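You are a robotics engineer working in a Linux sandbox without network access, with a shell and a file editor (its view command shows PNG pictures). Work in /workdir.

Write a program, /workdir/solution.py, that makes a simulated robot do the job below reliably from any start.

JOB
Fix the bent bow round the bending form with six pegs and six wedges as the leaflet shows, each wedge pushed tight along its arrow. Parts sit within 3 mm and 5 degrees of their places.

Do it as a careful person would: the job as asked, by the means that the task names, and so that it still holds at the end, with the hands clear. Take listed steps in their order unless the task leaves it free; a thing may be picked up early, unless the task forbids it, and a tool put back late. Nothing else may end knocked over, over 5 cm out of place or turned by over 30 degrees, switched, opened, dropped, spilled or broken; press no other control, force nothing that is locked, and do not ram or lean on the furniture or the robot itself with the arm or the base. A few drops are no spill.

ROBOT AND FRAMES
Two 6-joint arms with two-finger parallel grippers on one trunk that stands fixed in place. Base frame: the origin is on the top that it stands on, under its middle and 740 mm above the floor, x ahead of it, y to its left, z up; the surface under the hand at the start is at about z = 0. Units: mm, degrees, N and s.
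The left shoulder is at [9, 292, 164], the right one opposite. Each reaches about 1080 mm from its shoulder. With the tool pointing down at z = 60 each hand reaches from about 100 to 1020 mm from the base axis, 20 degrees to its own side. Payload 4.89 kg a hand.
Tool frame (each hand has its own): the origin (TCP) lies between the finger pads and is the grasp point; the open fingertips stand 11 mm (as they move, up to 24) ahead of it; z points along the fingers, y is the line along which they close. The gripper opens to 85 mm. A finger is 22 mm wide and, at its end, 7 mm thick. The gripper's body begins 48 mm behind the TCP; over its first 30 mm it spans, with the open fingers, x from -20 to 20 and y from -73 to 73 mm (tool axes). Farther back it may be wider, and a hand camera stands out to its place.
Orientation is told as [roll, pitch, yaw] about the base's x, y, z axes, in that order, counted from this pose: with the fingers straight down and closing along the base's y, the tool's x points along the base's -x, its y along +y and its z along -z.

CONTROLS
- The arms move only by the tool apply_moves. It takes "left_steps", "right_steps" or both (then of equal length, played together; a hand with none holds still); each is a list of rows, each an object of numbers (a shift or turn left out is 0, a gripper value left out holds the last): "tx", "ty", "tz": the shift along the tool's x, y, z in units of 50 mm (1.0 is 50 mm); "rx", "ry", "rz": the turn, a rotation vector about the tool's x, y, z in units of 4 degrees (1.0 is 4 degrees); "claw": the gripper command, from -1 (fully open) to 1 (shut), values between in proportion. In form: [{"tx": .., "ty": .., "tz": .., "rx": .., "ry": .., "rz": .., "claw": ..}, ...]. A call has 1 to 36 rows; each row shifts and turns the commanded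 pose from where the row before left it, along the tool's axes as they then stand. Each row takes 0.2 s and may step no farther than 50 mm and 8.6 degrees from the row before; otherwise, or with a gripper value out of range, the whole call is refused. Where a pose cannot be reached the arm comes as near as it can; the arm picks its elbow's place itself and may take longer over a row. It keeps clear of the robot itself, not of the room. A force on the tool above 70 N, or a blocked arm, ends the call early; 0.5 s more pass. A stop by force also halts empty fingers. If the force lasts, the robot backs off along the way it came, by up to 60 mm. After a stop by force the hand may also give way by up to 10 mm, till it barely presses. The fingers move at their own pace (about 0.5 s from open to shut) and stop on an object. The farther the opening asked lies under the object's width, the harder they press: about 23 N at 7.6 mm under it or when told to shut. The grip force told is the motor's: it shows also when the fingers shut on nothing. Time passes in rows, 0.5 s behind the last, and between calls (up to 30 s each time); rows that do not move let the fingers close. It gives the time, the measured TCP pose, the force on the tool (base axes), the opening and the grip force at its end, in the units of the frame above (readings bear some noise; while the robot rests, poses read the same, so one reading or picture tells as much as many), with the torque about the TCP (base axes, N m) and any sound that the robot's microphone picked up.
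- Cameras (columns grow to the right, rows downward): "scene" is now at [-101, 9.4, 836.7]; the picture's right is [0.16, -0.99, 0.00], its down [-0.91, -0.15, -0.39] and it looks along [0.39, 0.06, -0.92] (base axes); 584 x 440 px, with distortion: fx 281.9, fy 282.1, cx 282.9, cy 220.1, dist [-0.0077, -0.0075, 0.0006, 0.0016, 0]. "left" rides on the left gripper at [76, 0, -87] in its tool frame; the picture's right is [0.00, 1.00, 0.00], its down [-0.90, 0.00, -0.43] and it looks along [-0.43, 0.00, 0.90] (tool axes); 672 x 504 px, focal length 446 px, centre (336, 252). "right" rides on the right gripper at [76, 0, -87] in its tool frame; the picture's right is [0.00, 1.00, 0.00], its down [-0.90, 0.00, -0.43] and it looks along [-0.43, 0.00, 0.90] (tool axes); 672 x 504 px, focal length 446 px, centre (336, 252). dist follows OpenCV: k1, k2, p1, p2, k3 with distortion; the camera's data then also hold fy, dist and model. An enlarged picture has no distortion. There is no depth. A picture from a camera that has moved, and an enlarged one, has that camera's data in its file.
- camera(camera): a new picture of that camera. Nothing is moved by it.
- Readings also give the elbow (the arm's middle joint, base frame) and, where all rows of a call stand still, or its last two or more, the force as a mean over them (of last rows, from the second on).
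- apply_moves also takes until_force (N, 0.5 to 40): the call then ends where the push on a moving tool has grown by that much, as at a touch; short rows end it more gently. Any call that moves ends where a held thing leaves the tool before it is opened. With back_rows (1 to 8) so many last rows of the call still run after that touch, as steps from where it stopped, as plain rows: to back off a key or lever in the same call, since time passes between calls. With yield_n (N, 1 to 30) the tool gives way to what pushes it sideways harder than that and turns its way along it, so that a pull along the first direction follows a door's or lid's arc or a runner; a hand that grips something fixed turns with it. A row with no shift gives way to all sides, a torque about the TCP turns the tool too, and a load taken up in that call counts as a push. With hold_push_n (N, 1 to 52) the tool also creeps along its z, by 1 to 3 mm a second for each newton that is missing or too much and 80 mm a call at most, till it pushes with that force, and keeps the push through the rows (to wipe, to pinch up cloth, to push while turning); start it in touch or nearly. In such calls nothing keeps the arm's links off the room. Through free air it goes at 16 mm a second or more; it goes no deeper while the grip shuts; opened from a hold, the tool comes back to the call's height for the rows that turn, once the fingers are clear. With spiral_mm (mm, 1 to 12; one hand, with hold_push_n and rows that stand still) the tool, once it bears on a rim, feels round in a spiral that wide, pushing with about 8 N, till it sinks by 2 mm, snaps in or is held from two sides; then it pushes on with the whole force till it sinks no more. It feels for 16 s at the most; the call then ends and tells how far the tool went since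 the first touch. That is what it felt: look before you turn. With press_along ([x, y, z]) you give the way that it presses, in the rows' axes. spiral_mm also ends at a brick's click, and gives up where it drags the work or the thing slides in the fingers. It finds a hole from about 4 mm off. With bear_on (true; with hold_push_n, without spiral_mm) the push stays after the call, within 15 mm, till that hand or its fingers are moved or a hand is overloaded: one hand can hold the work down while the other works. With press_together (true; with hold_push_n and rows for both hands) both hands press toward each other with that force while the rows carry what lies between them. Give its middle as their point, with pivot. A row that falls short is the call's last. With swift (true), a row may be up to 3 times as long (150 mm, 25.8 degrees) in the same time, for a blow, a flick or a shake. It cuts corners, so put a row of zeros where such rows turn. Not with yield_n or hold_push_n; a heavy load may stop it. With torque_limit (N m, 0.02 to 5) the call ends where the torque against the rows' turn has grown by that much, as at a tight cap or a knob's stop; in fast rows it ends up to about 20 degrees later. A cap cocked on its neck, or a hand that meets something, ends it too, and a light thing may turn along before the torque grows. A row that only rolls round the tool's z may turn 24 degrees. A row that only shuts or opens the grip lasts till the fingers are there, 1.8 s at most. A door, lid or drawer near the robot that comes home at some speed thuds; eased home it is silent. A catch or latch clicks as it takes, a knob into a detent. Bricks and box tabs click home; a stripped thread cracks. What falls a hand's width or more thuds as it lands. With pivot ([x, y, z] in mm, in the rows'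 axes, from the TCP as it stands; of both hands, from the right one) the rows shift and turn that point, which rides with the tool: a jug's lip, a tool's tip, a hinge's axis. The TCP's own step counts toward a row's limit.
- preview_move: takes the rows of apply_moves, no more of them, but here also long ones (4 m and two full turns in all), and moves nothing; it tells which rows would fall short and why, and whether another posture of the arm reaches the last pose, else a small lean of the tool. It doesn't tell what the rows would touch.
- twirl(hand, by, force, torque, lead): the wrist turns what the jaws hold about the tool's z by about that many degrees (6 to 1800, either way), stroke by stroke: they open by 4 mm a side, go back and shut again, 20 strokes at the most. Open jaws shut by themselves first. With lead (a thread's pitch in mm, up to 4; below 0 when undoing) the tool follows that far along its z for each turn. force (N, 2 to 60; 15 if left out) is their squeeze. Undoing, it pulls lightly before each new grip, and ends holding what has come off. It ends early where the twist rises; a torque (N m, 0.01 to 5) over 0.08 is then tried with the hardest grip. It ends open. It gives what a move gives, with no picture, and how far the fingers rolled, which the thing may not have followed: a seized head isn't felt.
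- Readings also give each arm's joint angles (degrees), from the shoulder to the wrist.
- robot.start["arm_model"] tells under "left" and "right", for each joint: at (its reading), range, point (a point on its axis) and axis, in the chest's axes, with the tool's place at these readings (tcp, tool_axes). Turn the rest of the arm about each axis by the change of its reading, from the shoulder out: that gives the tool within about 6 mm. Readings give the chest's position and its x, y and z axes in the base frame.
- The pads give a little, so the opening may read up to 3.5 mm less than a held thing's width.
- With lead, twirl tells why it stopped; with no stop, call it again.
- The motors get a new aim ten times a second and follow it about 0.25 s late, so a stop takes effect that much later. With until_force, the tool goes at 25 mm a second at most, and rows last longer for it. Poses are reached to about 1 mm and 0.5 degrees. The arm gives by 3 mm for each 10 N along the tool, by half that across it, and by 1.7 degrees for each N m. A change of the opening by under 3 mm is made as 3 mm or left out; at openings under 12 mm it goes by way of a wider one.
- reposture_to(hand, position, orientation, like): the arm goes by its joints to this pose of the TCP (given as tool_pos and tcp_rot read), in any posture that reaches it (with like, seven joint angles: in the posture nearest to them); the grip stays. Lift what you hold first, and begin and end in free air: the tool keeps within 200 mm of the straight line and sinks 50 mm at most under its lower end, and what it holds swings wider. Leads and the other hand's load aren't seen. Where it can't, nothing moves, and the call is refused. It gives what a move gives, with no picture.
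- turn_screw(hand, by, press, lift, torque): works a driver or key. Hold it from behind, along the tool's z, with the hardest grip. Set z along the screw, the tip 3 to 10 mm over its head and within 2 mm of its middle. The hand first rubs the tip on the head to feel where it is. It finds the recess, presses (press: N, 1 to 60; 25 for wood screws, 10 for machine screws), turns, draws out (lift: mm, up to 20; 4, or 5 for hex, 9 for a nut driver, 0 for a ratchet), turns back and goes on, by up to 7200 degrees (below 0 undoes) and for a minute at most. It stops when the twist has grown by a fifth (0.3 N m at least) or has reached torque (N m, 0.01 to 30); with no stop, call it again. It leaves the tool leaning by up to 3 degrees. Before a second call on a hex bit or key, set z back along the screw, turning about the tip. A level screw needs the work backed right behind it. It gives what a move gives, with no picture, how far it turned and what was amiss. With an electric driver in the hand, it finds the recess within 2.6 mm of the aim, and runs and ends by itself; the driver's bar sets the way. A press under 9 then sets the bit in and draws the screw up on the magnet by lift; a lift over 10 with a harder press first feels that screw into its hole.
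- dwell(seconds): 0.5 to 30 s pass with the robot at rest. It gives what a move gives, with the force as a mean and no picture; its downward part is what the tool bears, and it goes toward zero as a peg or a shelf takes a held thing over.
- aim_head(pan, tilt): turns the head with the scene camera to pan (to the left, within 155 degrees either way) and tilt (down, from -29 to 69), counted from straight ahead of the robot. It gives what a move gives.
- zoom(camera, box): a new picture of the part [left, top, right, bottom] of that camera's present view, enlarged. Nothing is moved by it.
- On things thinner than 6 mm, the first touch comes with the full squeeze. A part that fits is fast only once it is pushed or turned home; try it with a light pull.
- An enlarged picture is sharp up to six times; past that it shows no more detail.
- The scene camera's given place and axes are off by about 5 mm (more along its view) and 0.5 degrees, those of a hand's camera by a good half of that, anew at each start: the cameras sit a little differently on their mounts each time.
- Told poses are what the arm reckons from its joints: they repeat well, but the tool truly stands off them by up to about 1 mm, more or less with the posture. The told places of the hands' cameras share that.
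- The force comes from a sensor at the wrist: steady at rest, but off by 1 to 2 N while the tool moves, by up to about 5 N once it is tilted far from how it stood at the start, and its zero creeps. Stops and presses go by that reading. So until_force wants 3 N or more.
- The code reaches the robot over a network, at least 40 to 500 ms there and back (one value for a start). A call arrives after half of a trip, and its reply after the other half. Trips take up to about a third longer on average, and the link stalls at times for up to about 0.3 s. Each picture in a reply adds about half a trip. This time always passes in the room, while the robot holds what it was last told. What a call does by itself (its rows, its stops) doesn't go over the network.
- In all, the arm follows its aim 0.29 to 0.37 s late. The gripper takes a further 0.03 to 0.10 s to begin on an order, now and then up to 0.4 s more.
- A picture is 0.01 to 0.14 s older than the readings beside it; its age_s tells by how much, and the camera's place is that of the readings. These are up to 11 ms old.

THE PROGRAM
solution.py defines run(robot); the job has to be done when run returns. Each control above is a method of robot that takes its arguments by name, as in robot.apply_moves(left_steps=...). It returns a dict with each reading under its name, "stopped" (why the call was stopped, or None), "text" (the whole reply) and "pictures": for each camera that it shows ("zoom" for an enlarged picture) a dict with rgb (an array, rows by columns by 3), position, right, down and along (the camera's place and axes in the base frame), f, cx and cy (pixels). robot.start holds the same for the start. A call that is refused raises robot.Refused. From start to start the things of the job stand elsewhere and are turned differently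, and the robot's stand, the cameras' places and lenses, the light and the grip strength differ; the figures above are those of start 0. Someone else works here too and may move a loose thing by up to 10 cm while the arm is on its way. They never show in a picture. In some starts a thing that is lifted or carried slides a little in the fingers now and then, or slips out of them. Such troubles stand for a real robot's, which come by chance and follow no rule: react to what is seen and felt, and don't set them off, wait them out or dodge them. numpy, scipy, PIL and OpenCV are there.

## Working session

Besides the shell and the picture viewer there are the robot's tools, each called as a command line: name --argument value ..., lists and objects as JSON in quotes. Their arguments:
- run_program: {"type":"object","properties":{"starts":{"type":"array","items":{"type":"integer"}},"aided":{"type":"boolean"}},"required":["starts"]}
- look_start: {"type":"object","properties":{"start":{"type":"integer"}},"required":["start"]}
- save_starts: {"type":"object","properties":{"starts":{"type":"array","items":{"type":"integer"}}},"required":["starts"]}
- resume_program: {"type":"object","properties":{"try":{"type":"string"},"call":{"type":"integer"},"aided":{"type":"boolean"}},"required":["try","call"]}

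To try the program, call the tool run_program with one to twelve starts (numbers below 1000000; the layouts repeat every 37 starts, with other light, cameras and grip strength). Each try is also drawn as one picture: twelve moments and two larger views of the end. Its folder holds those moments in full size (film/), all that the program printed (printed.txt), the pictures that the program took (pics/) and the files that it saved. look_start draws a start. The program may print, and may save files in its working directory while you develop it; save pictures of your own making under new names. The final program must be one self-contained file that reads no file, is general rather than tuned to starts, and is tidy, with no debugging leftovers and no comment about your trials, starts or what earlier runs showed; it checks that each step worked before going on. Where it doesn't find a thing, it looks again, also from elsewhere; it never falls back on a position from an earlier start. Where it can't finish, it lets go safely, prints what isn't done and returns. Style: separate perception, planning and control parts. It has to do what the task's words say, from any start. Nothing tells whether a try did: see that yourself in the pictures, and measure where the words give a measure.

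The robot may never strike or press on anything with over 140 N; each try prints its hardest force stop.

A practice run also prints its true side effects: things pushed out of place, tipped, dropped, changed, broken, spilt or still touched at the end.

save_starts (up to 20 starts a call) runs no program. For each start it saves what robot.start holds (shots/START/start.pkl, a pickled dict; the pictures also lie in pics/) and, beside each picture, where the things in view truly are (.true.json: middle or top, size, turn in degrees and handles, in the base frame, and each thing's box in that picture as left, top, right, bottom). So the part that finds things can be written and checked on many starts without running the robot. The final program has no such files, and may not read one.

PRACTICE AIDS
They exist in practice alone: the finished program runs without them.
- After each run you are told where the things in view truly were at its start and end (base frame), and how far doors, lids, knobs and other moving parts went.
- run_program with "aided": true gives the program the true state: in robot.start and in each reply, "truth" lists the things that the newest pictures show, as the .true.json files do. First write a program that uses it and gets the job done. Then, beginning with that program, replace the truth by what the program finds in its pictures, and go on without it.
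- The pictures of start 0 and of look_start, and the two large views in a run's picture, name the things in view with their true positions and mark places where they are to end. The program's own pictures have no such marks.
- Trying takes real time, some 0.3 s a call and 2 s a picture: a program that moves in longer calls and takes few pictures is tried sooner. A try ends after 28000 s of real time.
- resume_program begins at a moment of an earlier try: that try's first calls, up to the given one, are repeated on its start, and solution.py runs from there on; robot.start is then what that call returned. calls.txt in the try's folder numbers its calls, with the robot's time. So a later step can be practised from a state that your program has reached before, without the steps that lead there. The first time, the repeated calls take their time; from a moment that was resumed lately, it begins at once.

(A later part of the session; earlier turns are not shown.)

```bash
cd /workdir && cat src/00_head.py src/10_geometry.py
```

```text
"""Wedge a bent bow round a bending form.

The leaflet's steps are: lay the bow round the form, set the six pegs, drive
the three wedges on the left and then the three on the right.

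The file has five parts: geometry, perception, planning, control and the job.
Lengths are in mm, angles in degrees, forces in N; a pose is a 4 x 4 matrix.
"""

import contextlib
import itertools
from collections import namedtuple

import cv2
import numpy as np
from scipy import ndimage
from scipy.optimize import least_squares
from scipy.spatial.transform import Rotation


class Trouble(Exception):
    """A step did not work out; it may be tried again."""


class NoWay(Trouble):
    """A pose cannot be reached from here."""


class Lost(Trouble):
    """A part is not where it should be, and has to be looked for near `place`."""

    def __init__(self, shape, place, what):
        super().__init__(f"the {shape.name} {what}")
        self.shape, self.place = shape, place


# =============================================================================
# Geometry: poses, the shapes of the parts and the ways to hold them
# =============================================================================

def shift(x=0.0, y=0.0, z=0.0):
    pose = np.eye(4)
    pose[:3, 3] = x, y, z
    return pose


def turn(x=0.0, y=0.0, z=0.0):
    """The pose for a rotation vector."""
    pose = np.eye(4)
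    pose[:3, :3] = Rotation.from_rotvec([x, y, z], degrees=True).as_matrix()
    return pose


def step_pose(six):
    return shift(*six[:3]) @ turn(*six[3:])


def level(x, y, z, yaw):
    return shift(x, y, z) @ turn(z=yaw)


def inverse(pose):
    return np.linalg.inv(pose)


def carry(pose, points):
    return np.asarray(points, float) @ pose[:3, :3].T + pose[:3, 3]


def place_of(pose):
    return pose[:3, 3]


def yaw_of(pose):
    return np.degrees(np.arctan2(pose[1, 0], pose[0, 0]))


def tilt_of(pose):
    """The angle between a pose's z axis and the vertical, up or down."""
    return np.degrees(np.arccos(min(1.0, abs(pose[2, 2]))))


def rotation_of(pose):
    return Rotation.from_matrix(pose[:3, :3]).as_rotvec(degrees=True)


def apart(a, b):
    """The distance between two poses as seen from above."""
    return np.linalg.norm(a[:2, 3] - b[:2, 3])


def difference(a, b):
    """The distance and the angle between two poses."""
    between = inverse(a) @ b
    return np.linalg.norm(place_of(between)), np.linalg.norm(rotation_of(between))


def wrap(angle):
    return (angle + 180.0) % 360.0 - 180.0


def unit(vectors):
    return vectors / np.maximum(np.linalg.norm(vectors, axis=-1, keepdims=True), 1e-9)


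def circle(angles):
    angles = np.radians(angles)
    return np.stack([np.cos(angles), np.sin(angles), np.zeros_like(angles)], -1)


def lattice(xs, ys, zs):
    return np.stack(np.meshgrid(xs, ys, zs, indexing="ij"), -1).reshape(-1, 3).astype(float)


def oblong(low, high):
    return np.array([(low[0], low[1]), (high[0], low[1]), (high[0], high[1]), (low[0], high[1])])


def outward_normals(outline):
    sides = unit(np.roll(outline, -1, 0) - outline)
    return np.c_[sides[:, 1], -sides[:, 0], np.zeros(len(sides))]


class Solid:
    """A convex prism, as the planes of its faces. The arms keep `margin` off it."""

    def __init__(self, pose, outline, bottom, top, margin=0.0):
        outline = np.asarray(outline, float)[:, :2]
        outward = outward_normals(outline)
        self.normals = np.vstack([outward, (0, 0, 1), (0, 0, -1)]) @ pose[:3, :3].T
        self.offsets = (np.r_[(outward[:, :2] * outline).sum(1), top, -bottom]
                        + self.normals @ place_of(pose))
        self.top = max(carry(pose, np.c_[outline, np.full(len(outline), z)])[:, 2].max()
                       for z in (bottom, top))
        self.margin = margin

    def distance(self, points):
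        return (points @ self.normals.T - self.offsets).max(-1)

    def blocks(self, eye, points, grown):
        """Which points it hides from the eye, when grown by so much."""
        slopes = (points - eye) @ self.normals.T + 1e-9
        meets = (self.offsets + grown - self.normals @ eye) / slopes
        enters = np.where(slopes < 0, meets, 0.0).max(-1)
        return enters < np.where(slopes > 0, meets, 1.0).min(-1).clip(max=1.0)


class Rod:
    """A link of the robot: a capsule, or one for each pose of a track."""

    top, margin = np.inf, 0.0

    def __init__(self, start, end, radius):
        self.start, self.end, self.radius = np.asarray(start), np.asarray(end), radius

    def distance(self, points):
        axis = (self.end - self.start)[..., None, :]
        offsets = points - self.start[..., None, :]
        share = ((offsets * axis).sum(-1) / (axis * axis).sum(-1)).clip(0, 1)
        return np.linalg.norm(offsets - share[..., None] * axis, axis=-1) - self.radius


class Shape:
    """An upright prism with chamfered rims, as points along its edges.

    Each point has the direction of its edge and the normals of the two faces
    that meet there. The origin lies at half height.
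    """

    def __init__(self, name, outline, height, chamfer, spacing, pieces=None):
        outline = np.array(outline, float)[:, :2]
        self.name, self.height, self.pieces = name, height, pieces or [outline]
        outward = outward_normals(outline)
        before = np.roll(outward, 1, 0)
        mitre = (outward + before) / (1 + (outward * before).sum(1, keepdims=True))
        up = np.tile([0.0, 0.0, 1.0], (len(outline), 1))
        corners = np.c_[outline, np.zeros(len(outline))]
        wall = up * (height / 2 - chamfer)
        edges = [(corners - wall, corners + wall, before, outward)]
        for sense in (1, -1):
            bevel = unit(outward + sense * up)
            rim = corners - chamfer * mitre + sense * up * height / 2
            for ring, face in ((rim, sense * up), (corners + sense * wall, outward)):
                edges.append((ring, np.roll(ring, -1, 0), face, bevel))
        samples = []
        for start, end, one, other in zip(*(np.vstack(part) for part in zip(*edges))):
            count = max(1, round(np.linalg.norm(end - start) / spacing))
            for share in (np.arange(count) + 0.5) / count:
                samples.append((start + share * (end - start), unit(end - start), one, other))
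        self.points, self.tangents, self.faces, self.other_faces = map(np.array, zip(*samples))
        self.sharp = (self.faces * self.other_faces).sum(1) < 0.8
        self.centre = (self.points.min(0) + self.points.max(0)) / 2
        self.sparse = self.points[np.unique(np.round(self.points / 9), axis=0,
                                            return_index=True)[1]]

    def edges(self, pose, eye, creases=False):
        """Points on the outline as seen from eye, and the way out across it."""
        points = carry(pose, self.points)
        axes = pose[:3, :3].T
        sight = unit(points - eye)
        one, other = self.faces @ axes, self.other_faces @ axes
        sees_one, sees_other = (one * sight).sum(1) < 0, (other * sight).sum(1) < 0
        chosen = (sees_one & sees_other & self.sharp) if creases else (sees_one != sees_other)
        points, facing = points[chosen], (one + other)[chosen]
        across = np.cross(self.tangents[chosen] @ axes, sight[chosen])
        plain = np.linalg.norm(across, axis=1) > 0.25
        across = unit(across) * np.sign((across * facing).sum(1, keepdims=True))
        return points[plain], across[plain]

    def solids(self, pose, margin=0.0):
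        return [Solid(pose, piece, -self.height / 2, self.height / 2, margin)
                for piece in self.pieces]


# ---- the parts
# The bow and the board have their origin at the centre of the arc and x toward
# the crown; the wedge has x toward its thin end.

BOW_INNER, BOW_OUTER, BOW_LEG = 100.2, 114.2, 95.0
BOW_MIDDLE = (BOW_INNER + BOW_OUTER) / 2
WEDGE_LENGTH, WEDGE_THICK, WEDGE_THIN = 60.0, 18.0, 4.0
WEDGE_TAPER = np.degrees(np.arctan((WEDGE_THICK - WEDGE_THIN) / 2 / WEDGE_LENGTH))
PEG_RADIUS = 8.0


def u_line(radius, leg, step=10):
    """A half circle with a straight leg at each end."""
    arc = circle(np.arange(-90, 91, step))[:, :2] * radius
    return np.vstack([(-leg, -radius), arc, (-leg, radius)])


def bow_shape():
    outline = np.vstack([u_line(BOW_OUTER, BOW_LEG), u_line(BOW_INNER, BOW_LEG)[::-1]])
    outer, inner = u_line(BOW_OUTER, BOW_LEG, 15), u_line(BOW_INNER, BOW_LEG, 15)
    pieces = list(np.stack([outer[:-1], outer[1:], inner[1:], inner[:-1]], 1))
    return Shape("bow", outline, 20.0, 0.6, 7.0, pieces)


BOW = bow_shape()
WEDGE = Shape("wedge", [(-30, -9), (30, -2), (30, 2), (-30, 9)], 22.0, 0.5, 2.5)
PEG = Shape("peg", circle(np.arange(0, 360, 15)) * PEG_RADIUS, 68.0, 1.5, 3.0,
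            [circle(np.arange(0, 360, 30)) * PEG_RADIUS * 1.03])
BLOCK = Shape("peg block", oblong((-72.5, -47.5), (72.5, 47.5)), 26.0, 1.5, 6.0)
LEAFLET = Shape("leaflet", oblong((-148.5, -210), (148.5, 210)), 3.0, 0.5, 12.0)
ARROW_HEAD = Shape("arrow", [(0, -5), (11.8, 0), (0, 5)], 0.1, 0.01, 0.8)

BLOCK_SLOTS = lattice((-50, 0, 50), (-25, 25), [6.0])  # where the pegs' feet stand

# ---- the board

BOARD_TOP, FORM_TOP, HOLE_DEPTH = 30.0, 54.0, 25.0
BOARD_OUTLINE, FORM_OUTLINE = oblong((-123, -170), (161, 170)), u_line(100.0, 90.0, 15)
HOLE_RADIUS, SCREW_RADIUS, HOLE_OFFSET = 7.9, 4.4, 18.7
SCREWS = np.vstack([lattice((-110.2, 148.2), (-157.8, 157.8), [BOARD_TOP + 0.6]),
                    lattice([-50], (-50, 50), [FORM_TOP + 0.6]), [(50, 0, FORM_TOP + 0.6)]])
BOW_SEAT = shift(z=BOARD_TOP + BOW.height / 2)
DRAWN_ADVANCE = 26.1  # how far past its peg the leaflet draws a wedge's tip

WedgeState = namedtuple("WedgeState", "advance gap swing")


class Station:
    """One hole of the board with its arrow.

    The frame lies on the board at the bow's outer face with x along the arrow;
    the hole is on the side that `side` (1 left, -1 right) gives for -y.
    """

    def __init__(self, name, side, angle, down_leg=0.0):
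        self.name, self.side, self.on_leg = name, side, down_leg > 0
        self.lean = 15.0 if angle < 45 else 0.0  # of the hand, off the leaflet behind the crown
        self.frame = (turn(z=side * angle) @ shift(BOW_OUTER, side * down_leg, BOARD_TOP)
                      @ turn(z=side * 90))
        self.hole = carry(self.frame, (0, -side * HOLE_OFFSET, 0))
        self.peg = shift(*self.hole) @ shift(z=PEG.height / 2 - HOLE_DEPTH)
        self.drawn = WedgeState(DRAWN_ADVANCE, 0.0, 0.0 if self.on_leg else -1.4)
        along, out = (13.4, 37.6) if self.on_leg else (12.9, 38.1)
        self.arrow = self.frame @ level(along, -side * out, 0.1, side * self.drawn.swing)

    def wedge_at(self, advance, gap, swing):
        """A wedge's pose, its tip `advance` past the peg and `gap` off the bow,
        its thick end swung out by `swing`."""
        return (self.frame @ shift(advance, -self.side * gap, WEDGE.height / 2)
                @ turn(z=self.side * (swing + WEDGE_TAPER))
                @ shift(-WEDGE_LENGTH / 2, -self.side * WEDGE_THIN / 2))

    def state_of(self, wedge):
        local = inverse(self.frame) @ wedge
        x, y, _ = carry(local, (WEDGE_LENGTH / 2, self.side * WEDGE_THIN / 2, 0))
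        return WedgeState(x, -self.side * y, self.side * yaw_of(local) - WEDGE_TAPER)


# On each side the crown comes first, to seat the bow, and the leg before the
# shoulder, whose wedge would lie in its way.
STATIONS = [Station(f"{word} {name}", side, *where)
            for word, side in (("left", 1), ("right", -1))
            for name, where in (("crown", (21.4,)), ("leg", (90.0, 58.4)), ("shoulder", (71.4,)))]
HOLES = np.array([station.hole for station in STATIONS]) - (0, 0, 1.0)

# ---- the hand, in its tool frame

FINGERS_DOWN = turn(y=180)
FINGERTIP, FINGER_HALF_WIDTH, PAD_DEPTH, FULL_OPENING = 24.0, 11.0, 8.0, 85.0
PAD = shift(z=FINGERTIP - PAD_DEPTH)  # the part of the pads that holds
CAMERA_BOXES = [((20, -28, -122), (100, 28, -80)), ((-57, -28, -125), (-20, 28, -80))]


def hand_down(x, y, z, yaw):
    return level(x, y, z, yaw) @ FINGERS_DOWN


def gripper_boxes(opening):
    """The gripper as boxes (low corner, high corner)."""
    tip, half = np.interp(opening, (20, 40, 60, 85), (FINGERTIP, 22.5, 19, 11)), opening / 2
    widest = np.interp(opening, (0, 60), (65, 73))
    one_side = [((-11, half, tip - 6), (11, half + 7, tip)),
                ((-11, half, tip - 24), (11, half + 14, tip - 6)),
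                ((-11, half, tip - 40), (11, half + 20, tip - 24)),
                ((-16, half, tip - 65), (16, min(half + 42, widest), tip - 40)),
                ((-20, 0, -85), (20, widest, max(-48, tip - 65)))]
    return one_side + [((a[0], -b[1], a[2]), (b[0], -a[1], b[2])) for a, b in one_side]


# ---- how parts rest, and how they can be held

Grip = namedtuple("Grip", "pose opening width")
Posture = namedtuple("Posture", "shape rest alike shifting turning", defaults=((), ()))
Posture.__doc__ = """A way to rest: the pose over the spot, and the turns that leave it looking
the same. With the `shifting` grips it can be put elsewhere as it lies, with the `turning`
ones it can be put down in another posture. Grips are given in the spot's frame."""


def grips(x, y, low, heading, leans, width, room=7.0):
    """Grips at (x, y) that close across `heading`, their lowest corner at `low`.

    The wrist leans toward the heading. Each comes with the camera on either side.
    """
    found = []
    for lean, flip in itertools.product(leans, (180, 0)):
        cos, sin, _ = circle(abs(lean))
        pad = level(x, y, low + PAD_DEPTH * cos + FINGER_HALF_WIDTH * sin, heading)
        found.append(Grip(pad @ turn(y=lean) @ turn(z=flip) @ FINGERS_DOWN @ inverse(PAD),
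                          width + 2 * room, width))
    return found


def joined(lists):
    return list(itertools.chain.from_iterable(lists))


def bow_grips(angle, leans=(0,), down_leg=0.0):
    x, y, _ = circle(angle) * BOW_MIDDLE
    return grips(x - down_leg, y, 3.0, angle + 90, leans, BOW_OUTER - BOW_INNER, 9.0)


def wedge_grips(x, face, leans=(0,), low=4.0, room=7.0):
    """Grips with one pad flat on a face; the other bears on its rear edge."""
    rear = max(x - FINGER_HALF_WIDTH, -WEDGE_LENGTH / 2)
    slope = np.tan(np.radians(WEDGE_TAPER))
    return grips(x, -face * (x - rear) * slope, low, -face * WEDGE_TAPER, leans,
                 (WEDGE_THICK + WEDGE_THIN) / 2 - 2 * rear * slope, room)


def end_grips(length):
    """Grips from end to end, for what lies along a wall. Wide-open fingers are shorter."""
    return joined(grips(0, (front + rear) / 2, -3.0, 90 + np.degrees((front - rear) / length),
                        [0], length, 6.0)
                  for front, rear in itertools.product((0, 8, -8), repeat=2))


LEANS = (0, 20, -20, 40, -40)
BOW_FLAT = Posture(BOW, shift(z=10), (0,), joined(
    [bow_grips(angle, LEANS[:3]) for angle in (0, 30, -30, 60, -60, 85, -85)]
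    + [bow_grips(angle, LEANS[:3], 25) for angle in (90, -90)]))
PEG_UPRIGHT = Posture(PEG, shift(z=34), range(0, 180, 30), grips(0, 0, 50, 0, LEANS, 16))
PEG_LYING = Posture(PEG, shift(z=8) @ turn(y=90), (0, 180),
                    joined(grips(x, 0, 2, 0, LEANS[:3], 16) for x in (0, 26)) + end_grips(68),
                    joined(grips(x, 0, 2, 0, (45, 55), 16, 10) for x in (16, 24, 2)))
WEDGE_UPRIGHT = Posture(WEDGE, shift(z=11), (0,), end_grips(WEDGE_LENGTH) + joined(
    wedge_grips(x, face, LEANS, low) for x in (-12, -26, 4) for face, low in ((1, 4), (-1, 10))))
WEDGE_ON_SIDE = Posture(WEDGE, shift(z=5.46) @ turn(y=WEDGE_TAPER) @ turn(x=90), (0,),
                        joined(grips(x, 0, 2, 0, LEANS[:3], 22) for x in (-8, -28, 12))
                        + end_grips(WEDGE_LENGTH),
                        joined(grips(x, 0, 2, 0, (50, 40), 22) for x in (-6, 4)))
WEDGE_ON_END = Posture(WEDGE, shift(z=30) @ turn(y=-90), (0, 180),
                       grips(0, 0, 20, 90, LEANS[:3], 22), grips(-5, 0, 12, 0, (-45,), 15, 9))
BLOCK_FLAT = Posture(BLOCK, shift(z=13), (0, 180))
LEAFLET_LEANING = Posture(LEAFLET, shift(z=131) @ turn(y=-60), (0,))

# For each shape the posture that it is used in comes first; each of the others
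# is turned into the one before it by a regrasp.
POSTURES = {BOW: [BOW_FLAT], PEG: [PEG_UPRIGHT, PEG_LYING], BLOCK: [BLOCK_FLAT],
            WEDGE: [WEDGE_UPRIGHT, WEDGE_ON_END, WEDGE_ON_SIDE], LEAFLET: [LEAFLET_LEANING]}


def turns_needed(posture):
    return [each is posture for each in POSTURES[posture.shape]].index(True)


class Part:
    """A thing at rest. `spot` is the frame on the surface under it."""

    def __init__(self, posture, spot):
        self.posture, self.spot, self.shape = posture, spot, posture.shape
        self.pose = spot @ posture.rest
        self.solids = self.shape.solids(self.pose, margin=1.5)

    @property
    def centre(self):
        return carry(self.pose, self.shape.centre)


def resting(posture, pose):
    return Part(posture, pose @ inverse(posture.rest))
```

```bash
cd /workdir && cat src/20_perception.py src/22_board.py
```

```text
# =============================================================================
# Perception: pictures in, poses out
# =============================================================================

Fit = namedtuple("Fit", "pose support weakest seen")
Fit.__doc__ = """A pose; the share of its outline that edges bear out, in all and on its
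weakest side; and the share of the outline that is in view."""


class View:
    """A picture with its camera's pose. Colours are counted from the table's."""

    def __init__(self, picture, mount, tool=None, opening=FULL_OPENING):
        self.told = np.eye(4)
        self.told[:3] = np.column_stack(
            [picture[key] for key in ("right", "down", "along", "position")])
        self.pose = self.told @ mount
        self.focal, self.centre = picture["f"], np.array([picture["cx"], picture["cy"]])
        self.gripper = [] if tool is None else [
            Solid(tool, oblong(low, high), low[2], high[2]) for low, high in gripper_boxes(opening)]
        rgb = np.asarray(picture["rgb"], np.float32)
        self.size = np.array(rgb.shape[1::-1])
        self.tone = np.sqrt(rgb + 4)
        logs = np.log(cv2.GaussianBlur(rgb, (0, 0), 0.8) + 6)
        self.colour = np.dstack([logs[..., 0] - logs[..., 1], logs[..., 1] - logs[..., 2],
                                 logs[..., 1]])
        self.balance(np.zeros(3))

    @property
    def eye(self):
        return place_of(self.pose)

    def balance(self, table_colour):
        self.red, self.yellow, self.light = (
            self.colour[..., i] - np.float32(table_colour[i]) for i in range(3))
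        self.warm = self.red + self.yellow
        self.likenesses = {}
        return self

    def pixels(self, points, pose=None):
        local = carry(inverse(self.pose if pose is None else pose), points)
        return self.centre + self.focal * local[..., :2] / np.maximum(local[..., 2:], 1.0)

    def pixel_size(self, point):
        return np.linalg.norm(point - self.eye) / self.focal

    def sample(self, image, points):
        """The image's values at a grid (rows x columns x 3) of points."""
        pixels = self.pixels(points).astype(np.float32)
        return cv2.remap(image, pixels[..., 0], pixels[..., 1], cv2.INTER_LINEAR,
                         borderMode=cv2.BORDER_REPLICATE)

    def shows(self, points, others=()):
        """Which points lie in the picture, behind neither the gripper nor `others`."""
        pixels = self.pixels(points)
        shown = ((pixels > 3) & (pixels < self.size - 4)).all(-1)
        nearer = points + 5 * unit(self.eye - points)  # a finger may touch them
        for solids, ends, grown in ((self.gripper, nearer, 1.0), (others, points, -0.7)):
            for solid in solids:
                shown[shown] = ~solid.blocks(self.eye, ends[shown], grown)
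        return shown

    def shows_bare_table(self, grid):
        return ((np.abs(self.sample(self.warm, grid)) < 0.15)
                & (np.abs(self.sample(self.light, grid)) < 0.6) & self.shows(grid))

    def likeness(self, shape):
        """How much each pixel looks like the material of a shape, from 0 to 1."""
        if shape not in self.likenesses:
            if shape is WEDGE:
                image = ramp(self.red, 0.44, 0.56) * ramp(self.yellow - self.red, 0.18, 0.05)
            elif shape is PEG:
                image = ramp(self.red, 0.2, 0.35) * ramp(self.light, 0.35, 0.0)
            elif shape is LEAFLET:
                image = ramp(self.light, 0.45, 0.8) * ramp(self.warm, 0.62, 0.48)
            else:
                image = (ramp(self.warm, 0.35, 0.6) * ramp(self.red, 0.44, 0.36)
                         * ramp(self.light, -0.1, 0.4))
            self.likenesses[shape] = image
        return self.likenesses[shape]


def ramp(values, low, high):
    return np.clip((values - low) / (high - low), 0, 1).astype(np.float32)


def grid_of(xs, ys, z=0.0):
    return lattice(xs, ys, [z]).reshape(len(xs), len(ys), 3)


def table_colour(views):
    """The colour of the blue table top: the median of the bluest dull pixels."""
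    spots = grid_of(np.arange(0, 700, 12), np.arange(-600, 600, 12))
    colours = np.vstack([view.sample(view.colour, spots)[view.shows(spots)] for view in views])
    warmth = colours[:, 0] + colours[:, 1]
    dull = colours[:, 2] < np.log(130)
    bluest = np.percentile(warmth[dull], 8)
    return np.median(colours[dull & (warmth < bluest + 0.12)], axis=0)


# ---- fitting a shape to a picture

def sweep(view, posture, centre, reach, step, yaws):
    """The spot round `centre` at which a part best covers its own colour, and a score."""
    pixel = view.pixel_size(centre)
    grain = max(step / 2, pixel)
    image = cv2.GaussianBlur(view.likeness(posture.shape), (0, 0), 0.6 * grain / pixel)
    offsets = np.arange(-reach, reach + step / 2, step)
    shifts = lattice(offsets, offsets, [0])
    best = (None, -np.inf)
    for yaw in yaws:
        spot = level(*centre, yaw)
        points, across = posture.shape.edges(spot @ posture.rest, view.eye)
        every = slice(None, None, max(1, len(points) // 50))
        points, across = points[every], across[every] * (1.5 + grain)
        scores = (view.sample(image, shifts[:, None] + points - across)
                  - view.sample(image, shifts[:, None] + points + across)).mean(1)
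        if scores.max() > best[1]:
            best = (shift(*shifts[scores.argmax()]) @ spot, scores.max())
    return best


def edge_profiles(view, points, across, reach):
    """Offsets across an outline, with the strength and exact offset of edges there."""
    step = view.pixel_size(points.mean(0)) / 2
    offsets = np.arange(-np.ceil(reach / step) - 5, np.ceil(reach / step) + 6) * step
    tone = view.sample(view.tone, points[:, None] + across[:, None] * offsets[:, None])
    slope = np.linalg.norm(ndimage.gaussian_filter1d(tone, 1.8, axis=1, order=1), axis=2) * 2
    before, here, after = slope[:, :-2], slope[:, 1:-1], slope[:, 2:]
    peaks = (here >= before) & (here > after)
    nudge = peaks * (after - before) / np.maximum(4 * here - 2 * (before + after), 1e-6)
    return offsets[1:-1] + nudge * step, peaks * here ** 2 / (here ** 2 + 0.35 ** 2)


def fit_shape(view, shape, pose, slack, reach=3.0, pivot=None, others=()):
    """Draw a shape's edges onto those in the picture.

    `slack` is how far the pose may be off, as shifts and turns in the frame
    `pivot` (level axes at the shape's origin if left out). `others` are solids
    that may stand in front of it.
    """
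    pivot = shift(*place_of(pose)) if pivot is None else pivot
    slack = np.maximum(np.array(slack, float), 1e-4)
    start, change = inverse(pivot) @ pose, np.zeros(6)
    for width in (reach, reach / 2, reach / 4, 0.0):
        outline, creases = shape.edges(pose, view.eye), shape.edges(pose, view.eye, True)
        points, across = np.vstack([outline[0], creases[0]]), np.vstack([outline[1], creases[1]])
        trust = np.r_[np.ones(len(outline[0])), np.full(len(creases[0]), 0.2)]
        shown = view.shows(points, others)
        seen = shown[trust == 1].mean()
        if shown[trust == 1].sum() < 12:
            return Fit(pose, 0.0, 0.0, 0.0)
        points, across, trust = points[shown], across[shown], trust[shown]
        finest = max(0.4, 0.9 * view.pixel_size(points.mean(0)))
        width = max(width, finest)
        offsets, strength = edge_profiles(view, points, across, 2.5 * width)
        local, direction = carry(inverse(pivot), points), across @ pivot[:3, :3]
        slopes = np.c_[direction, np.radians(np.cross(local, direction))]
        move = np.zeros(6)
        for blur in np.geomspace(width, max(width / 2, finest), 8):
            pull = strength * np.exp(-0.5 * ((offsets - (slopes @ move)[:, None]) / blur) ** 2)
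            total = pull.sum(1) + 1e-9
            weight = trust * total / (total + 0.25) / (4 * blur ** 2)
            normal = slopes.T @ (slopes * weight[:, None]) + np.diag(slack ** -2)
            move = np.linalg.solve(normal, slopes.T @ (weight * (pull * offsets).sum(1) / total)
                                   - change / slack ** 2)
        change = change + move
        pose = pivot @ step_pose(change) @ start
    misses = (offsets - (slopes @ move)[:, None]) / (1.5 * finest)
    borne = (strength * np.exp(-0.5 * misses ** 2)).max(1)[trust == 1]
    facing = unit(view.pixels(points + across) - view.pixels(points))[trust == 1]
    sides = circle(np.arange(0, 360, 45))[:, :2] @ facing.T > 0.7
    weakest = min((borne[side].mean() for side in sides if side.sum() >= 4), default=0.0)
    return Fit(pose, borne.mean(), weakest, seen)


def colour_share(view, shape, pose, others=()):
    """How well the inside of a shape's outline shows its material."""
    points, across = shape.edges(pose, view.eye)
    inside = (points - across * 2.5)[view.shows(points, others)]
    return float(view.sample(view.likeness(shape), inside[None]).mean()) if len(inside) else 0.0


# ---- the board, and the cameras' mounts

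def find_board(view, centre, reach, yaws):
    """The board's pose from the pattern of its six dark holes, or None."""
    step, rim = 1.5, 160
    offsets = np.arange(-reach - rim, reach + rim, step)
    grid = grid_of(centre[0] + offsets, centre[1] + offsets, BOARD_TOP)
    light = view.sample(view.light, grid)
    dark = ndimage.gaussian_filter(light, 11 / step) - ndimage.gaussian_filter(light, 4 / step)
    dark = np.where(view.shows(grid), np.clip(dark, -0.2, 0.3), 0)
    edge = round(rim / step)
    span = len(offsets) - 2 * edge
    best, best_score = None, 0.75
    for yaw in yaws:
        corners = np.round(carry(turn(z=yaw), HOLES)[:, :2] / step).astype(int) + edge
        score = sum(dark[i:i + span, j:j + span] for i, j in corners)
        i, j = np.unravel_index(score.argmax(), score.shape)
        if score[i, j] > best_score:
            best, best_score = level(*grid[i + edge, j + edge, :2], 0, yaw), score[i, j]
    return best


def find_disc(view, image, centre, radius, reach):
    """The middle of a level disc that is darker than its surround, or None."""
    step, rim = 0.5, radius + 4
    offsets = np.arange(-reach - rim, reach + rim + 0.1, step)
    grid = grid_of(offsets, offsets) + centre
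    half = int(rim / step)
    distance = np.hypot(*np.mgrid[-half:half + 1, -half:half + 1]) * step
    pattern = (distance > radius).astype(np.float32)
    match = cv2.matchTemplate(view.sample(image, grid), pattern, cv2.TM_CCOEFF_NORMED)
    i, j = np.unravel_index(match.argmax(), match.shape)
    centre, spokes = grid[i + half, j + half], circle(np.arange(0, 360, 10))
    if match.max() < 0.6 or not view.shows(centre + spokes * (radius + 3)).all():
        return None
    radii = radius + np.arange(-2.5, 2.5, 0.1)
    terms = np.c_[spokes[:, :2], np.ones(len(spokes))]
    for _ in range(2):
        profiles = view.sample(image, centre + spokes[:, None] * radii[:, None])
        found = radii[ndimage.gaussian_filter1d(profiles, 3, axis=1, order=1).argmax(1)]
        ring = least_squares(lambda x: terms @ x - found, [0, 0, radius],
                             loss="soft_l1", f_scale=0.2)
        centre = centre + (*ring.x[:2], 0)
    return centre if np.median(np.abs(ring.fun)) < 0.3 else None


def find_hole(view, centre, reach):
    return find_disc(view, view.tone.sum(2), centre, HOLE_RADIUS, reach)


def board_marks(view, board, reach):
    """The holes and screws that a view shows: their board points and pixels."""
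    marks = [(point, find_hole(view, carry(board, point), reach)) for point in HOLES]
    marks += [(point, find_disc(view, view.warm, carry(board, point), SCREW_RADIUS, reach))
              for point in SCREWS]
    marks = [mark for mark in marks if mark[1] is not None]
    points, seen_at = np.reshape(marks, (-1, 2, 3)).transpose(1, 0, 2)
    return points, view.pixels(seen_at)


def calibrate(views, board, board_known=False):
    """A camera's true mount and the board's pose, from views of the board."""
    yaws = yaw_of(board) + np.arange(-3, 3.1, 1.0)
    guesses = [find_board(view, place_of(board), 35, yaws) for view in views]
    guesses = [board if guess is None else guess for guess in guesses]
    firmness = np.r_[[0.1] * 3, [1.0] * 3, [100.0 * board_known] * 3]
    unknown = np.zeros(9)

    def unpack(x):
        return step_pose(x[:6]), board @ level(x[6], x[7], 0, x[8])

    for reach in (7, 3):
        marks = [board_marks(*pair, reach) for pair in zip(views, guesses)]
        if sum(len(points) >= 4 for points, _ in marks) <= len(views) / 2:
            raise Trouble("too few of the board's holes and screws were seen")

        def misses(x):
            mount, pose = unpack(x)
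            errors = [(view.pixels(carry(pose, points), view.told @ mount) - pixels).ravel()
                      for view, (points, pixels) in zip(views, marks)]
            return np.concatenate(errors + [x * firmness])

        solution = least_squares(misses, unknown, loss="soft_l1", f_scale=0.7)
        unknown = solution.x
        mount, found = unpack(unknown)
        guesses = [found] * len(views)
        for view in views:
            view.pose = view.told @ mount
    if np.median(np.abs(solution.fun)) > 1.0:
        raise Trouble("the views of the board do not agree")
    return mount, found


def board_in_view(view, board):
    """The board's pose as this one view has it."""
    points, pixels = board_marks(view, board, 3)
    if len(points) < 4:
        return board

    def misses(x):
        return (view.pixels(carry(board @ level(x[0], x[1], 0, x[2]), points)) - pixels).ravel()

    x = least_squares(misses, np.zeros(3), loss="soft_l1", f_scale=0.5).x
    return board @ level(x[0], x[1], 0, x[2])


def find_table(view, board):
    """The table top's low and high corner in the board's frame."""
    xs, ys = np.arange(-800, 900, 10), np.arange(-1100, 1100, 10)
    bare = view.shows_bare_table(carry(board, grid_of(xs, ys)))
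    bare = ndimage.binary_opening(bare, np.ones((5, 5)))
    xs, ys = xs[bare.sum(1) >= 20], ys[bare.sum(0) >= 20]
    if not len(xs) or not len(ys):
        raise Trouble("the table top was not found")
    return np.array([xs[0], ys[0]]) - 10, np.array([xs[-1], ys[-1]]) + 10
```

```bash
cd /workdir && cat src/24_bench.py src/26_close.py src/40_control.py
```

```text
# ---- what stands where

class Bench:
    """The table with the board, the things that lie about and those in their places."""

    def __init__(self, board, table):
        self.table = table
        self.loose, self.fitted = [], {}
        self.set_board(board)

    def set_board(self, board):
        self.board = board
        far, wide = self.table[1][0] + 20, 3000
        self.top = Solid(board, oblong((-wide, -wide), (wide, wide)), -wide, 0)
        self.wall = Solid(board, oblong((far, -wide), (wide, wide)), 0, wide)
        self.fixture = [Solid(board, BOARD_OUTLINE, 0, BOARD_TOP),
                        Solid(board, FORM_OUTLINE, 0, FORM_TOP)]

    def all_of(self, shape):
        return [part for part in self.loose if part.shape is shape]

    def forget(self, *parts):
        self.loose = [part for part in self.loose if part not in parts]

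    def note(self, part):
        """Enter a part, in place of an older sighting of it."""
        reach = 18 if part.shape in (PEG, WEDGE) else np.inf
        self.forget(*(old for old in self.all_of(part.shape) if apart(old.spot, part.spot) < reach))
        self.loose.append(part)

    def room(self):
        """The table, the wall and the leaflet with the space behind it."""
        return [self.top, self.wall] + [
            Solid(leaflet.pose, LEAFLET.pieces[0], -300, LEAFLET.height / 2)
            for leaflet in self.all_of(LEAFLET)]

    def things(self, but=None):
        return self.fixture + joined(
            part.solids for part in self.loose + list(self.fitted.values())
            if part is not but and part.shape is not LEAFLET)

    def on_table(self, points, margin=0.0):
        local = carry(inverse(self.board), points)[..., :2]
        return ((local > self.table[0] + margin) & (local < self.table[1] - margin)).all(-1)

    def on_board(self, point):
        return self.fixture[0].distance(np.r_[point[:2], 1.0]) < 0

    def is_fitted(self, part):
        """Whether a sighting is of a part that is in its place."""
        return any(other.shape is part.shape and apart(other.pose, part.pose) < 22
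                   for other in self.fitted.values())

    def grounded(self, points):
        """The points, moved onto the surface that a thing would rest on there."""
        points = np.array(points, float) * (1, 1, 0)
        heights = [solid.top * (solid.distance(points + (0, 0, 1)) < 0)
                   for solid in self.fixture + joined(block.solids for block in self.all_of(BLOCK))]
        points[..., 2] = np.max(heights, axis=0)
        return points

    def spots(self, step):
        """A grid over the table top, in the board's frame."""
        low, high = self.table
        return carry(self.board, grid_of(np.arange(low[0], high[0], step),
                                         np.arange(low[1], high[1], step)))


# ---- finding the loose things

Search = namedtuple("Search", "blur least reach step yaw_step")
Search.__doc__ = """How a shape is searched for: as a patch of its colour that is at
`least` so strong after a `blur`, and then within `reach` of the patch."""
SEARCHES = {WEDGE: Search(7, 0.25, 20, 4, 12), PEG: Search(7, 0.4, 28, 4, 12),
            BLOCK: Search(25, 0.35, 40, 8, 10), BOW: Search(60, 0.02, 130, 10, 8),
            LEAFLET: Search(70, 0.4, 130, 13, 6)}


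def refit(view, part, others, reach=3.0, least_seen=0.25):
    """A resting part fitted anew, and how sure that is, from 0 to 1."""
    size = np.abs(part.shape.points[:, 0]).max()
    spin = 0 if part.posture is PEG_UPRIGHT else np.degrees(reach / size)
    fit = fit_shape(view, part.shape, part.pose, (reach, reach, 0, 0, 0, spin), reach,
                    others=others)
    colour = colour_share(view, part.shape, fit.pose, others)
    sure = (fit.support * ramp(colour, 0.0, 0.5) * ramp(fit.seen, least_seen, 2 * least_seen)
            * ramp(fit.weakest, -0.4, 0.4))
    return resting(part.posture, fit.pose), float(sure)


def identify(view, shape, centre, others, postures=None):
    """The part that rests near `centre`, in its likeliest posture, and how sure that is."""
    search, found = SEARCHES[shape], [(None, 0.0)]
    for posture in postures or POSTURES[shape]:
        yaws = np.arange(0, 360 / len(posture.alike), search.yaw_step)
        if posture is PEG_UPRIGHT:
            yaws = [0]
        elif shape is LEAFLET:
            yaws = np.arange(-30, 31, search.yaw_step)
        spot, score = sweep(view, posture, centre, search.reach, search.step, yaws)
        if score > 0.12:
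            spot, _ = sweep(view, posture, place_of(spot), search.step, search.step / 3,
                            yaw_of(spot) + np.linspace(-1, 1, 7) * search.yaw_step)
            found.append(refit(view, Part(posture, spot), others, max(3.0, search.step / 2)))
    return max(found, key=lambda pair: pair[1])


def find_parts(view, bench, shape, least_sure=0.6):
    """The loose parts of a shape that a view shows, pegs in their block aside."""
    search, step, small = SEARCHES[shape], 4.0, shape in (PEG, WEDGE)
    backdrop = bench.room()[2:] * (shape is not LEAFLET)
    others = backdrop + bench.fixture + joined(
        part.solids for part in bench.loose + list(bench.fitted.values())
        if (part not in bench.loose or part.shape is not shape or in_block(part))
        and part.shape is not LEAFLET and (shape is not BLOCK or not in_block(part)))
    ground = bench.grounded(bench.spots(step)) if small else bench.spots(step)
    middles = ground + (0, 0, POSTURES[shape][-1].rest[2, 3])
    cover = view.sample(view.likeness(shape), middles) * view.shows(middles, others)
    for solid in backdrop + bench.fixture[:1] * (not small):
        cover *= solid.distance(middles) > 25
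    cover = ndimage.gaussian_filter(cover, search.blur / step)
    peaks = (cover > search.least) & (
        cover == ndimage.maximum_filter(cover, round(2 * search.reach / step)))
    sightings = [identify(view, shape, centre, others)
                 for centre in ground[peaks][np.argsort(-cover[peaks])][:12]]
    found = []
    for part, sure in sorted(sightings, key=lambda pair: -pair[1]):
        if (sure > least_sure and bench.on_table(part.centre) and not bench.is_fitted(part)
                and all(apart(part.spot, other.spot) > 18 for other in found)):
            found.append(part)
    return found if small else found[:1]


def in_block(part):
    return part.posture is PEG_UPRIGHT and abs(part.spot[2, 3] - BLOCK_SLOTS[0, 2]) < 1


def pegs_in(view, block):
    """The pegs that stand in the block, or may do so out of sight."""
    pegs = [Part(PEG_UPRIGHT, block.spot @ shift(*slot)) for slot in BLOCK_SLOTS]
    return [peg for peg in pegs if view.shows(carry(peg.pose, PEG.sparse)).mean() < 0.7
            or refit(view, peg, block.solids, 2.0)[1] > 0.4]


# ---- parts in the hand and on the board

def refit_load(view, tool, shape, held, others):
    """How a part lies in the hand, which it may have slid or swivelled in."""
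    pad, in_pad = tool @ PAD, inverse(PAD) @ held
    step = np.degrees(4.0 / np.linalg.norm(carry(in_pad, shape.sparse), axis=1).max())
    spin = 0.0 if shape is PEG else 2.5
    still = fit_shape(view, shape, tool @ held, (0.4, 0.4, 0.3, 0.2, 0.2, spin), 2.0, pad, others)
    slid = max((fit_shape(view, shape, pad @ shift(z=out) @ turn(y=swivel) @ in_pad,
                          (2.5, 0.7, 2.5, 1.0, step, spin), 3.0, pad, others)
                for swivel in step * np.arange(-(12 // step), 12 // step + 1) for out in (0, 4)),
               key=lambda fit: fit.support)
    fit = slid if slid.support > still.support + 0.1 else still
    return inverse(tool) @ fit.pose, fit.support


def read_bow(view, board, others):
    """The pose of the bow near its seat, in the board's frame, and how sure that is."""
    board = board_in_view(view, board)
    fit = max((fit_shape(view, BOW, board @ shift(x=ahead) @ BOW_SEAT, (3, 3, 0, 0, 0, 2),
                         others=others) for ahead in range(0, 40, 5)),
              key=lambda each: each.support)
    return inverse(board) @ fit.pose, fit.support


def board_at_arrow(view, board, station, others):
    """The board's pose, shifted to where a view has a station's arrow."""
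    arrow = fit_shape(view, ARROW_HEAD, board @ station.arrow, (1.5, 1.5, 0, 0, 0, 0), 2.5,
                      others=others)
    if arrow.weakest > 0.5 and arrow.seen > 0.8:
        return arrow.pose @ inverse(station.arrow)
    return board


def read_wedge(view, board, station, expected, others):
    """A wedge's state at its station, and how sure that is."""
    fits = [fit_shape(view, WEDGE, board @ station.wedge_at(advance, expected.gap, swing),
                      (3, 3, 0, 0, 0, 3), 2.0, others=others)
            for advance in expected.advance + np.array([0, -2, 2, -5, 5, -9])
            for swing in expected.swing + np.array([0, 4])]
    fit = max(fits, key=lambda each: each.support + 0.3 * each.weakest)
    return station.state_of(inverse(board) @ fit.pose), fit.support


# =============================================================================
# Control: the hands and the cameras
# =============================================================================

MOST_ROWS, ROW_SHIFT, ROW_TURN = 36, 50.0, 4.0
STILL = {"tx": 0.0}


class Link:
    """The robot with its latest readings."""

    def __init__(self, robot):
        self.robot, self.reading = robot, robot.start


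class Head:
    """The scene camera."""

    def __init__(self, link):
        self.link, self.mount, self.colour = link, np.eye(4), np.zeros(3)
        self.whole = View(link.robot.start["pictures"]["scene"], self.mount)

    def aim(self, pan, tilt):
        self.link.reading = self.link.robot.aim_head(pan=pan, tilt=tilt)
        self.whole = self.look()

    def look(self, centre=None, reach=None):
        """A view of all, or of what lies within `reach` of `centre`."""
        box = np.r_[0, 0, self.whole.size - 1]
        if centre is not None:
            corners = self.whole.pixels(centre + lattice((-reach, reach), (-reach, reach), [0]))
            box = np.r_[corners.min(0), corners.max(0)].clip(0, np.tile(box[2:], 2))
        reply = self.link.robot.zoom(camera="scene", box=[int(edge) for edge in box])
        return View(reply["pictures"]["zoom"], self.mount).balance(self.colour)


class Hand:
    """One arm with its gripper and its camera."""

    def __init__(self, link, name):
        self.link, self.name = link, name
        start = link.robot.start
        self.arm = Arm(start["arm_model"][name], np.array(start["chest position"]))
        self.mount, self.colour = np.eye(4), np.zeros(3)
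        self.board = None  # where this arm's own reckoning has the board
        self.load = None
        self.taken = None  # the move by which the load was picked up

    def _read(self, key):
        return self.link.reading[f"{self.name}_{key}"]

    @property
    def pose(self):
        angles = Rotation.from_euler("xyz", self._read("tcp_rot"), degrees=True)
        return shift(*self._read("tool_pos")) @ turn(*angles.as_rotvec(degrees=True)) @ FINGERS_DOWN

    @property
    def opening(self):
        return self._read("gripper_width")

    @property
    def force(self):
        return np.array(self._read("ft_force"))

    def look(self):
        picture = self.link.robot.camera(camera=self.name)["pictures"][self.name]
        return View(picture, self.mount, self.pose, self.opening).balance(self.colour)

    def _rows(self, track):
        steps = inverse(np.concatenate([[self.pose], track[:-1]])) @ track
        return [dict(zip(("tx", "ty", "tz", "rx", "ry", "rz"),
                         np.r_[place_of(step) / ROW_SHIFT, rotation_of(step) / ROW_TURN].tolist()))
                for step in steps]

    def _play(self, rows, **options):
        """Play rows. Returns why they were stopped, if they were."""
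        for first in range(0, len(rows), MOST_ROWS):
            steps = {f"{self.name}_steps": rows[first:first + MOST_ROWS]}
            self.link.reading = self.link.robot.apply_moves(**steps, **options)
            stopped = self.link.reading["stopped"]
            if self.load and (self.opening < 3 or "left the tool" in (stopped or "")):
                (shape, held), self.load = self.load, None
                raise Lost(shape, carry(self.pose @ held, shape.centre), "slipped from the hand")
            if stopped:
                return stopped
        return None

    def reaches(self, track):
        """Whether the robot finds every pose of a track in reach."""
        picked = np.unique(np.linspace(0, len(track) - 1, MOST_ROWS).round().astype(int))
        reply = self.link.robot.preview_move(**{f"{self.name}_steps": self._rows(track[picked])})
        return "fall short" not in reply["text"]

    def follow(self, stops, pace, opening=None, touch=None):
        """Go through stops at `pace` mm a row. Tells whether it ended at a touch."""
        track = track_through(stops, pace, 8.0)
        rows = self._rows(track) + [STILL]
        if opening is not None:
            rows[0]["claw"] = claw_for(opening)
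        stopped = self._play(rows, **({} if touch is None else {"until_force": touch}))
        if stopped and "as was asked" not in stopped:
            raise Trouble(f"the {self.name} hand {stopped}")
        if not stopped and difference(self.pose, track[-1])[0] > 8:
            raise NoWay(f"the {self.name} hand fell short")
        return bool(stopped)

    def move(self, *goals, pace=20.0, opening=None, touch=None):
        stops = [self.arm.coordinates(pose) for pose in (self.pose, *goals)]
        return self.follow(stops, pace, opening, touch)

    def move_exactly(self, goal, pace=20.0, opening=None):
        self.move(goal, pace=pace, opening=opening)
        distance, angle = difference(self.pose, goal)
        if distance > 1.0 or angle > 0.6:
            self.move(goal)

    def press(self, force, seconds, **options):
        """Stand still and push along the fingers."""
        self._play([STILL] * round(seconds / 0.2), hold_push_n=force, **options)

    def set_opening(self, opening):
        self._play([{"claw": claw_for(opening)}, STILL])

    def release(self, opening):
        self.load = None
        self.set_opening(opening)


def claw_for(opening):
    return float(np.clip(1 - 2 * opening / FULL_OPENING, -1, 1))
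```

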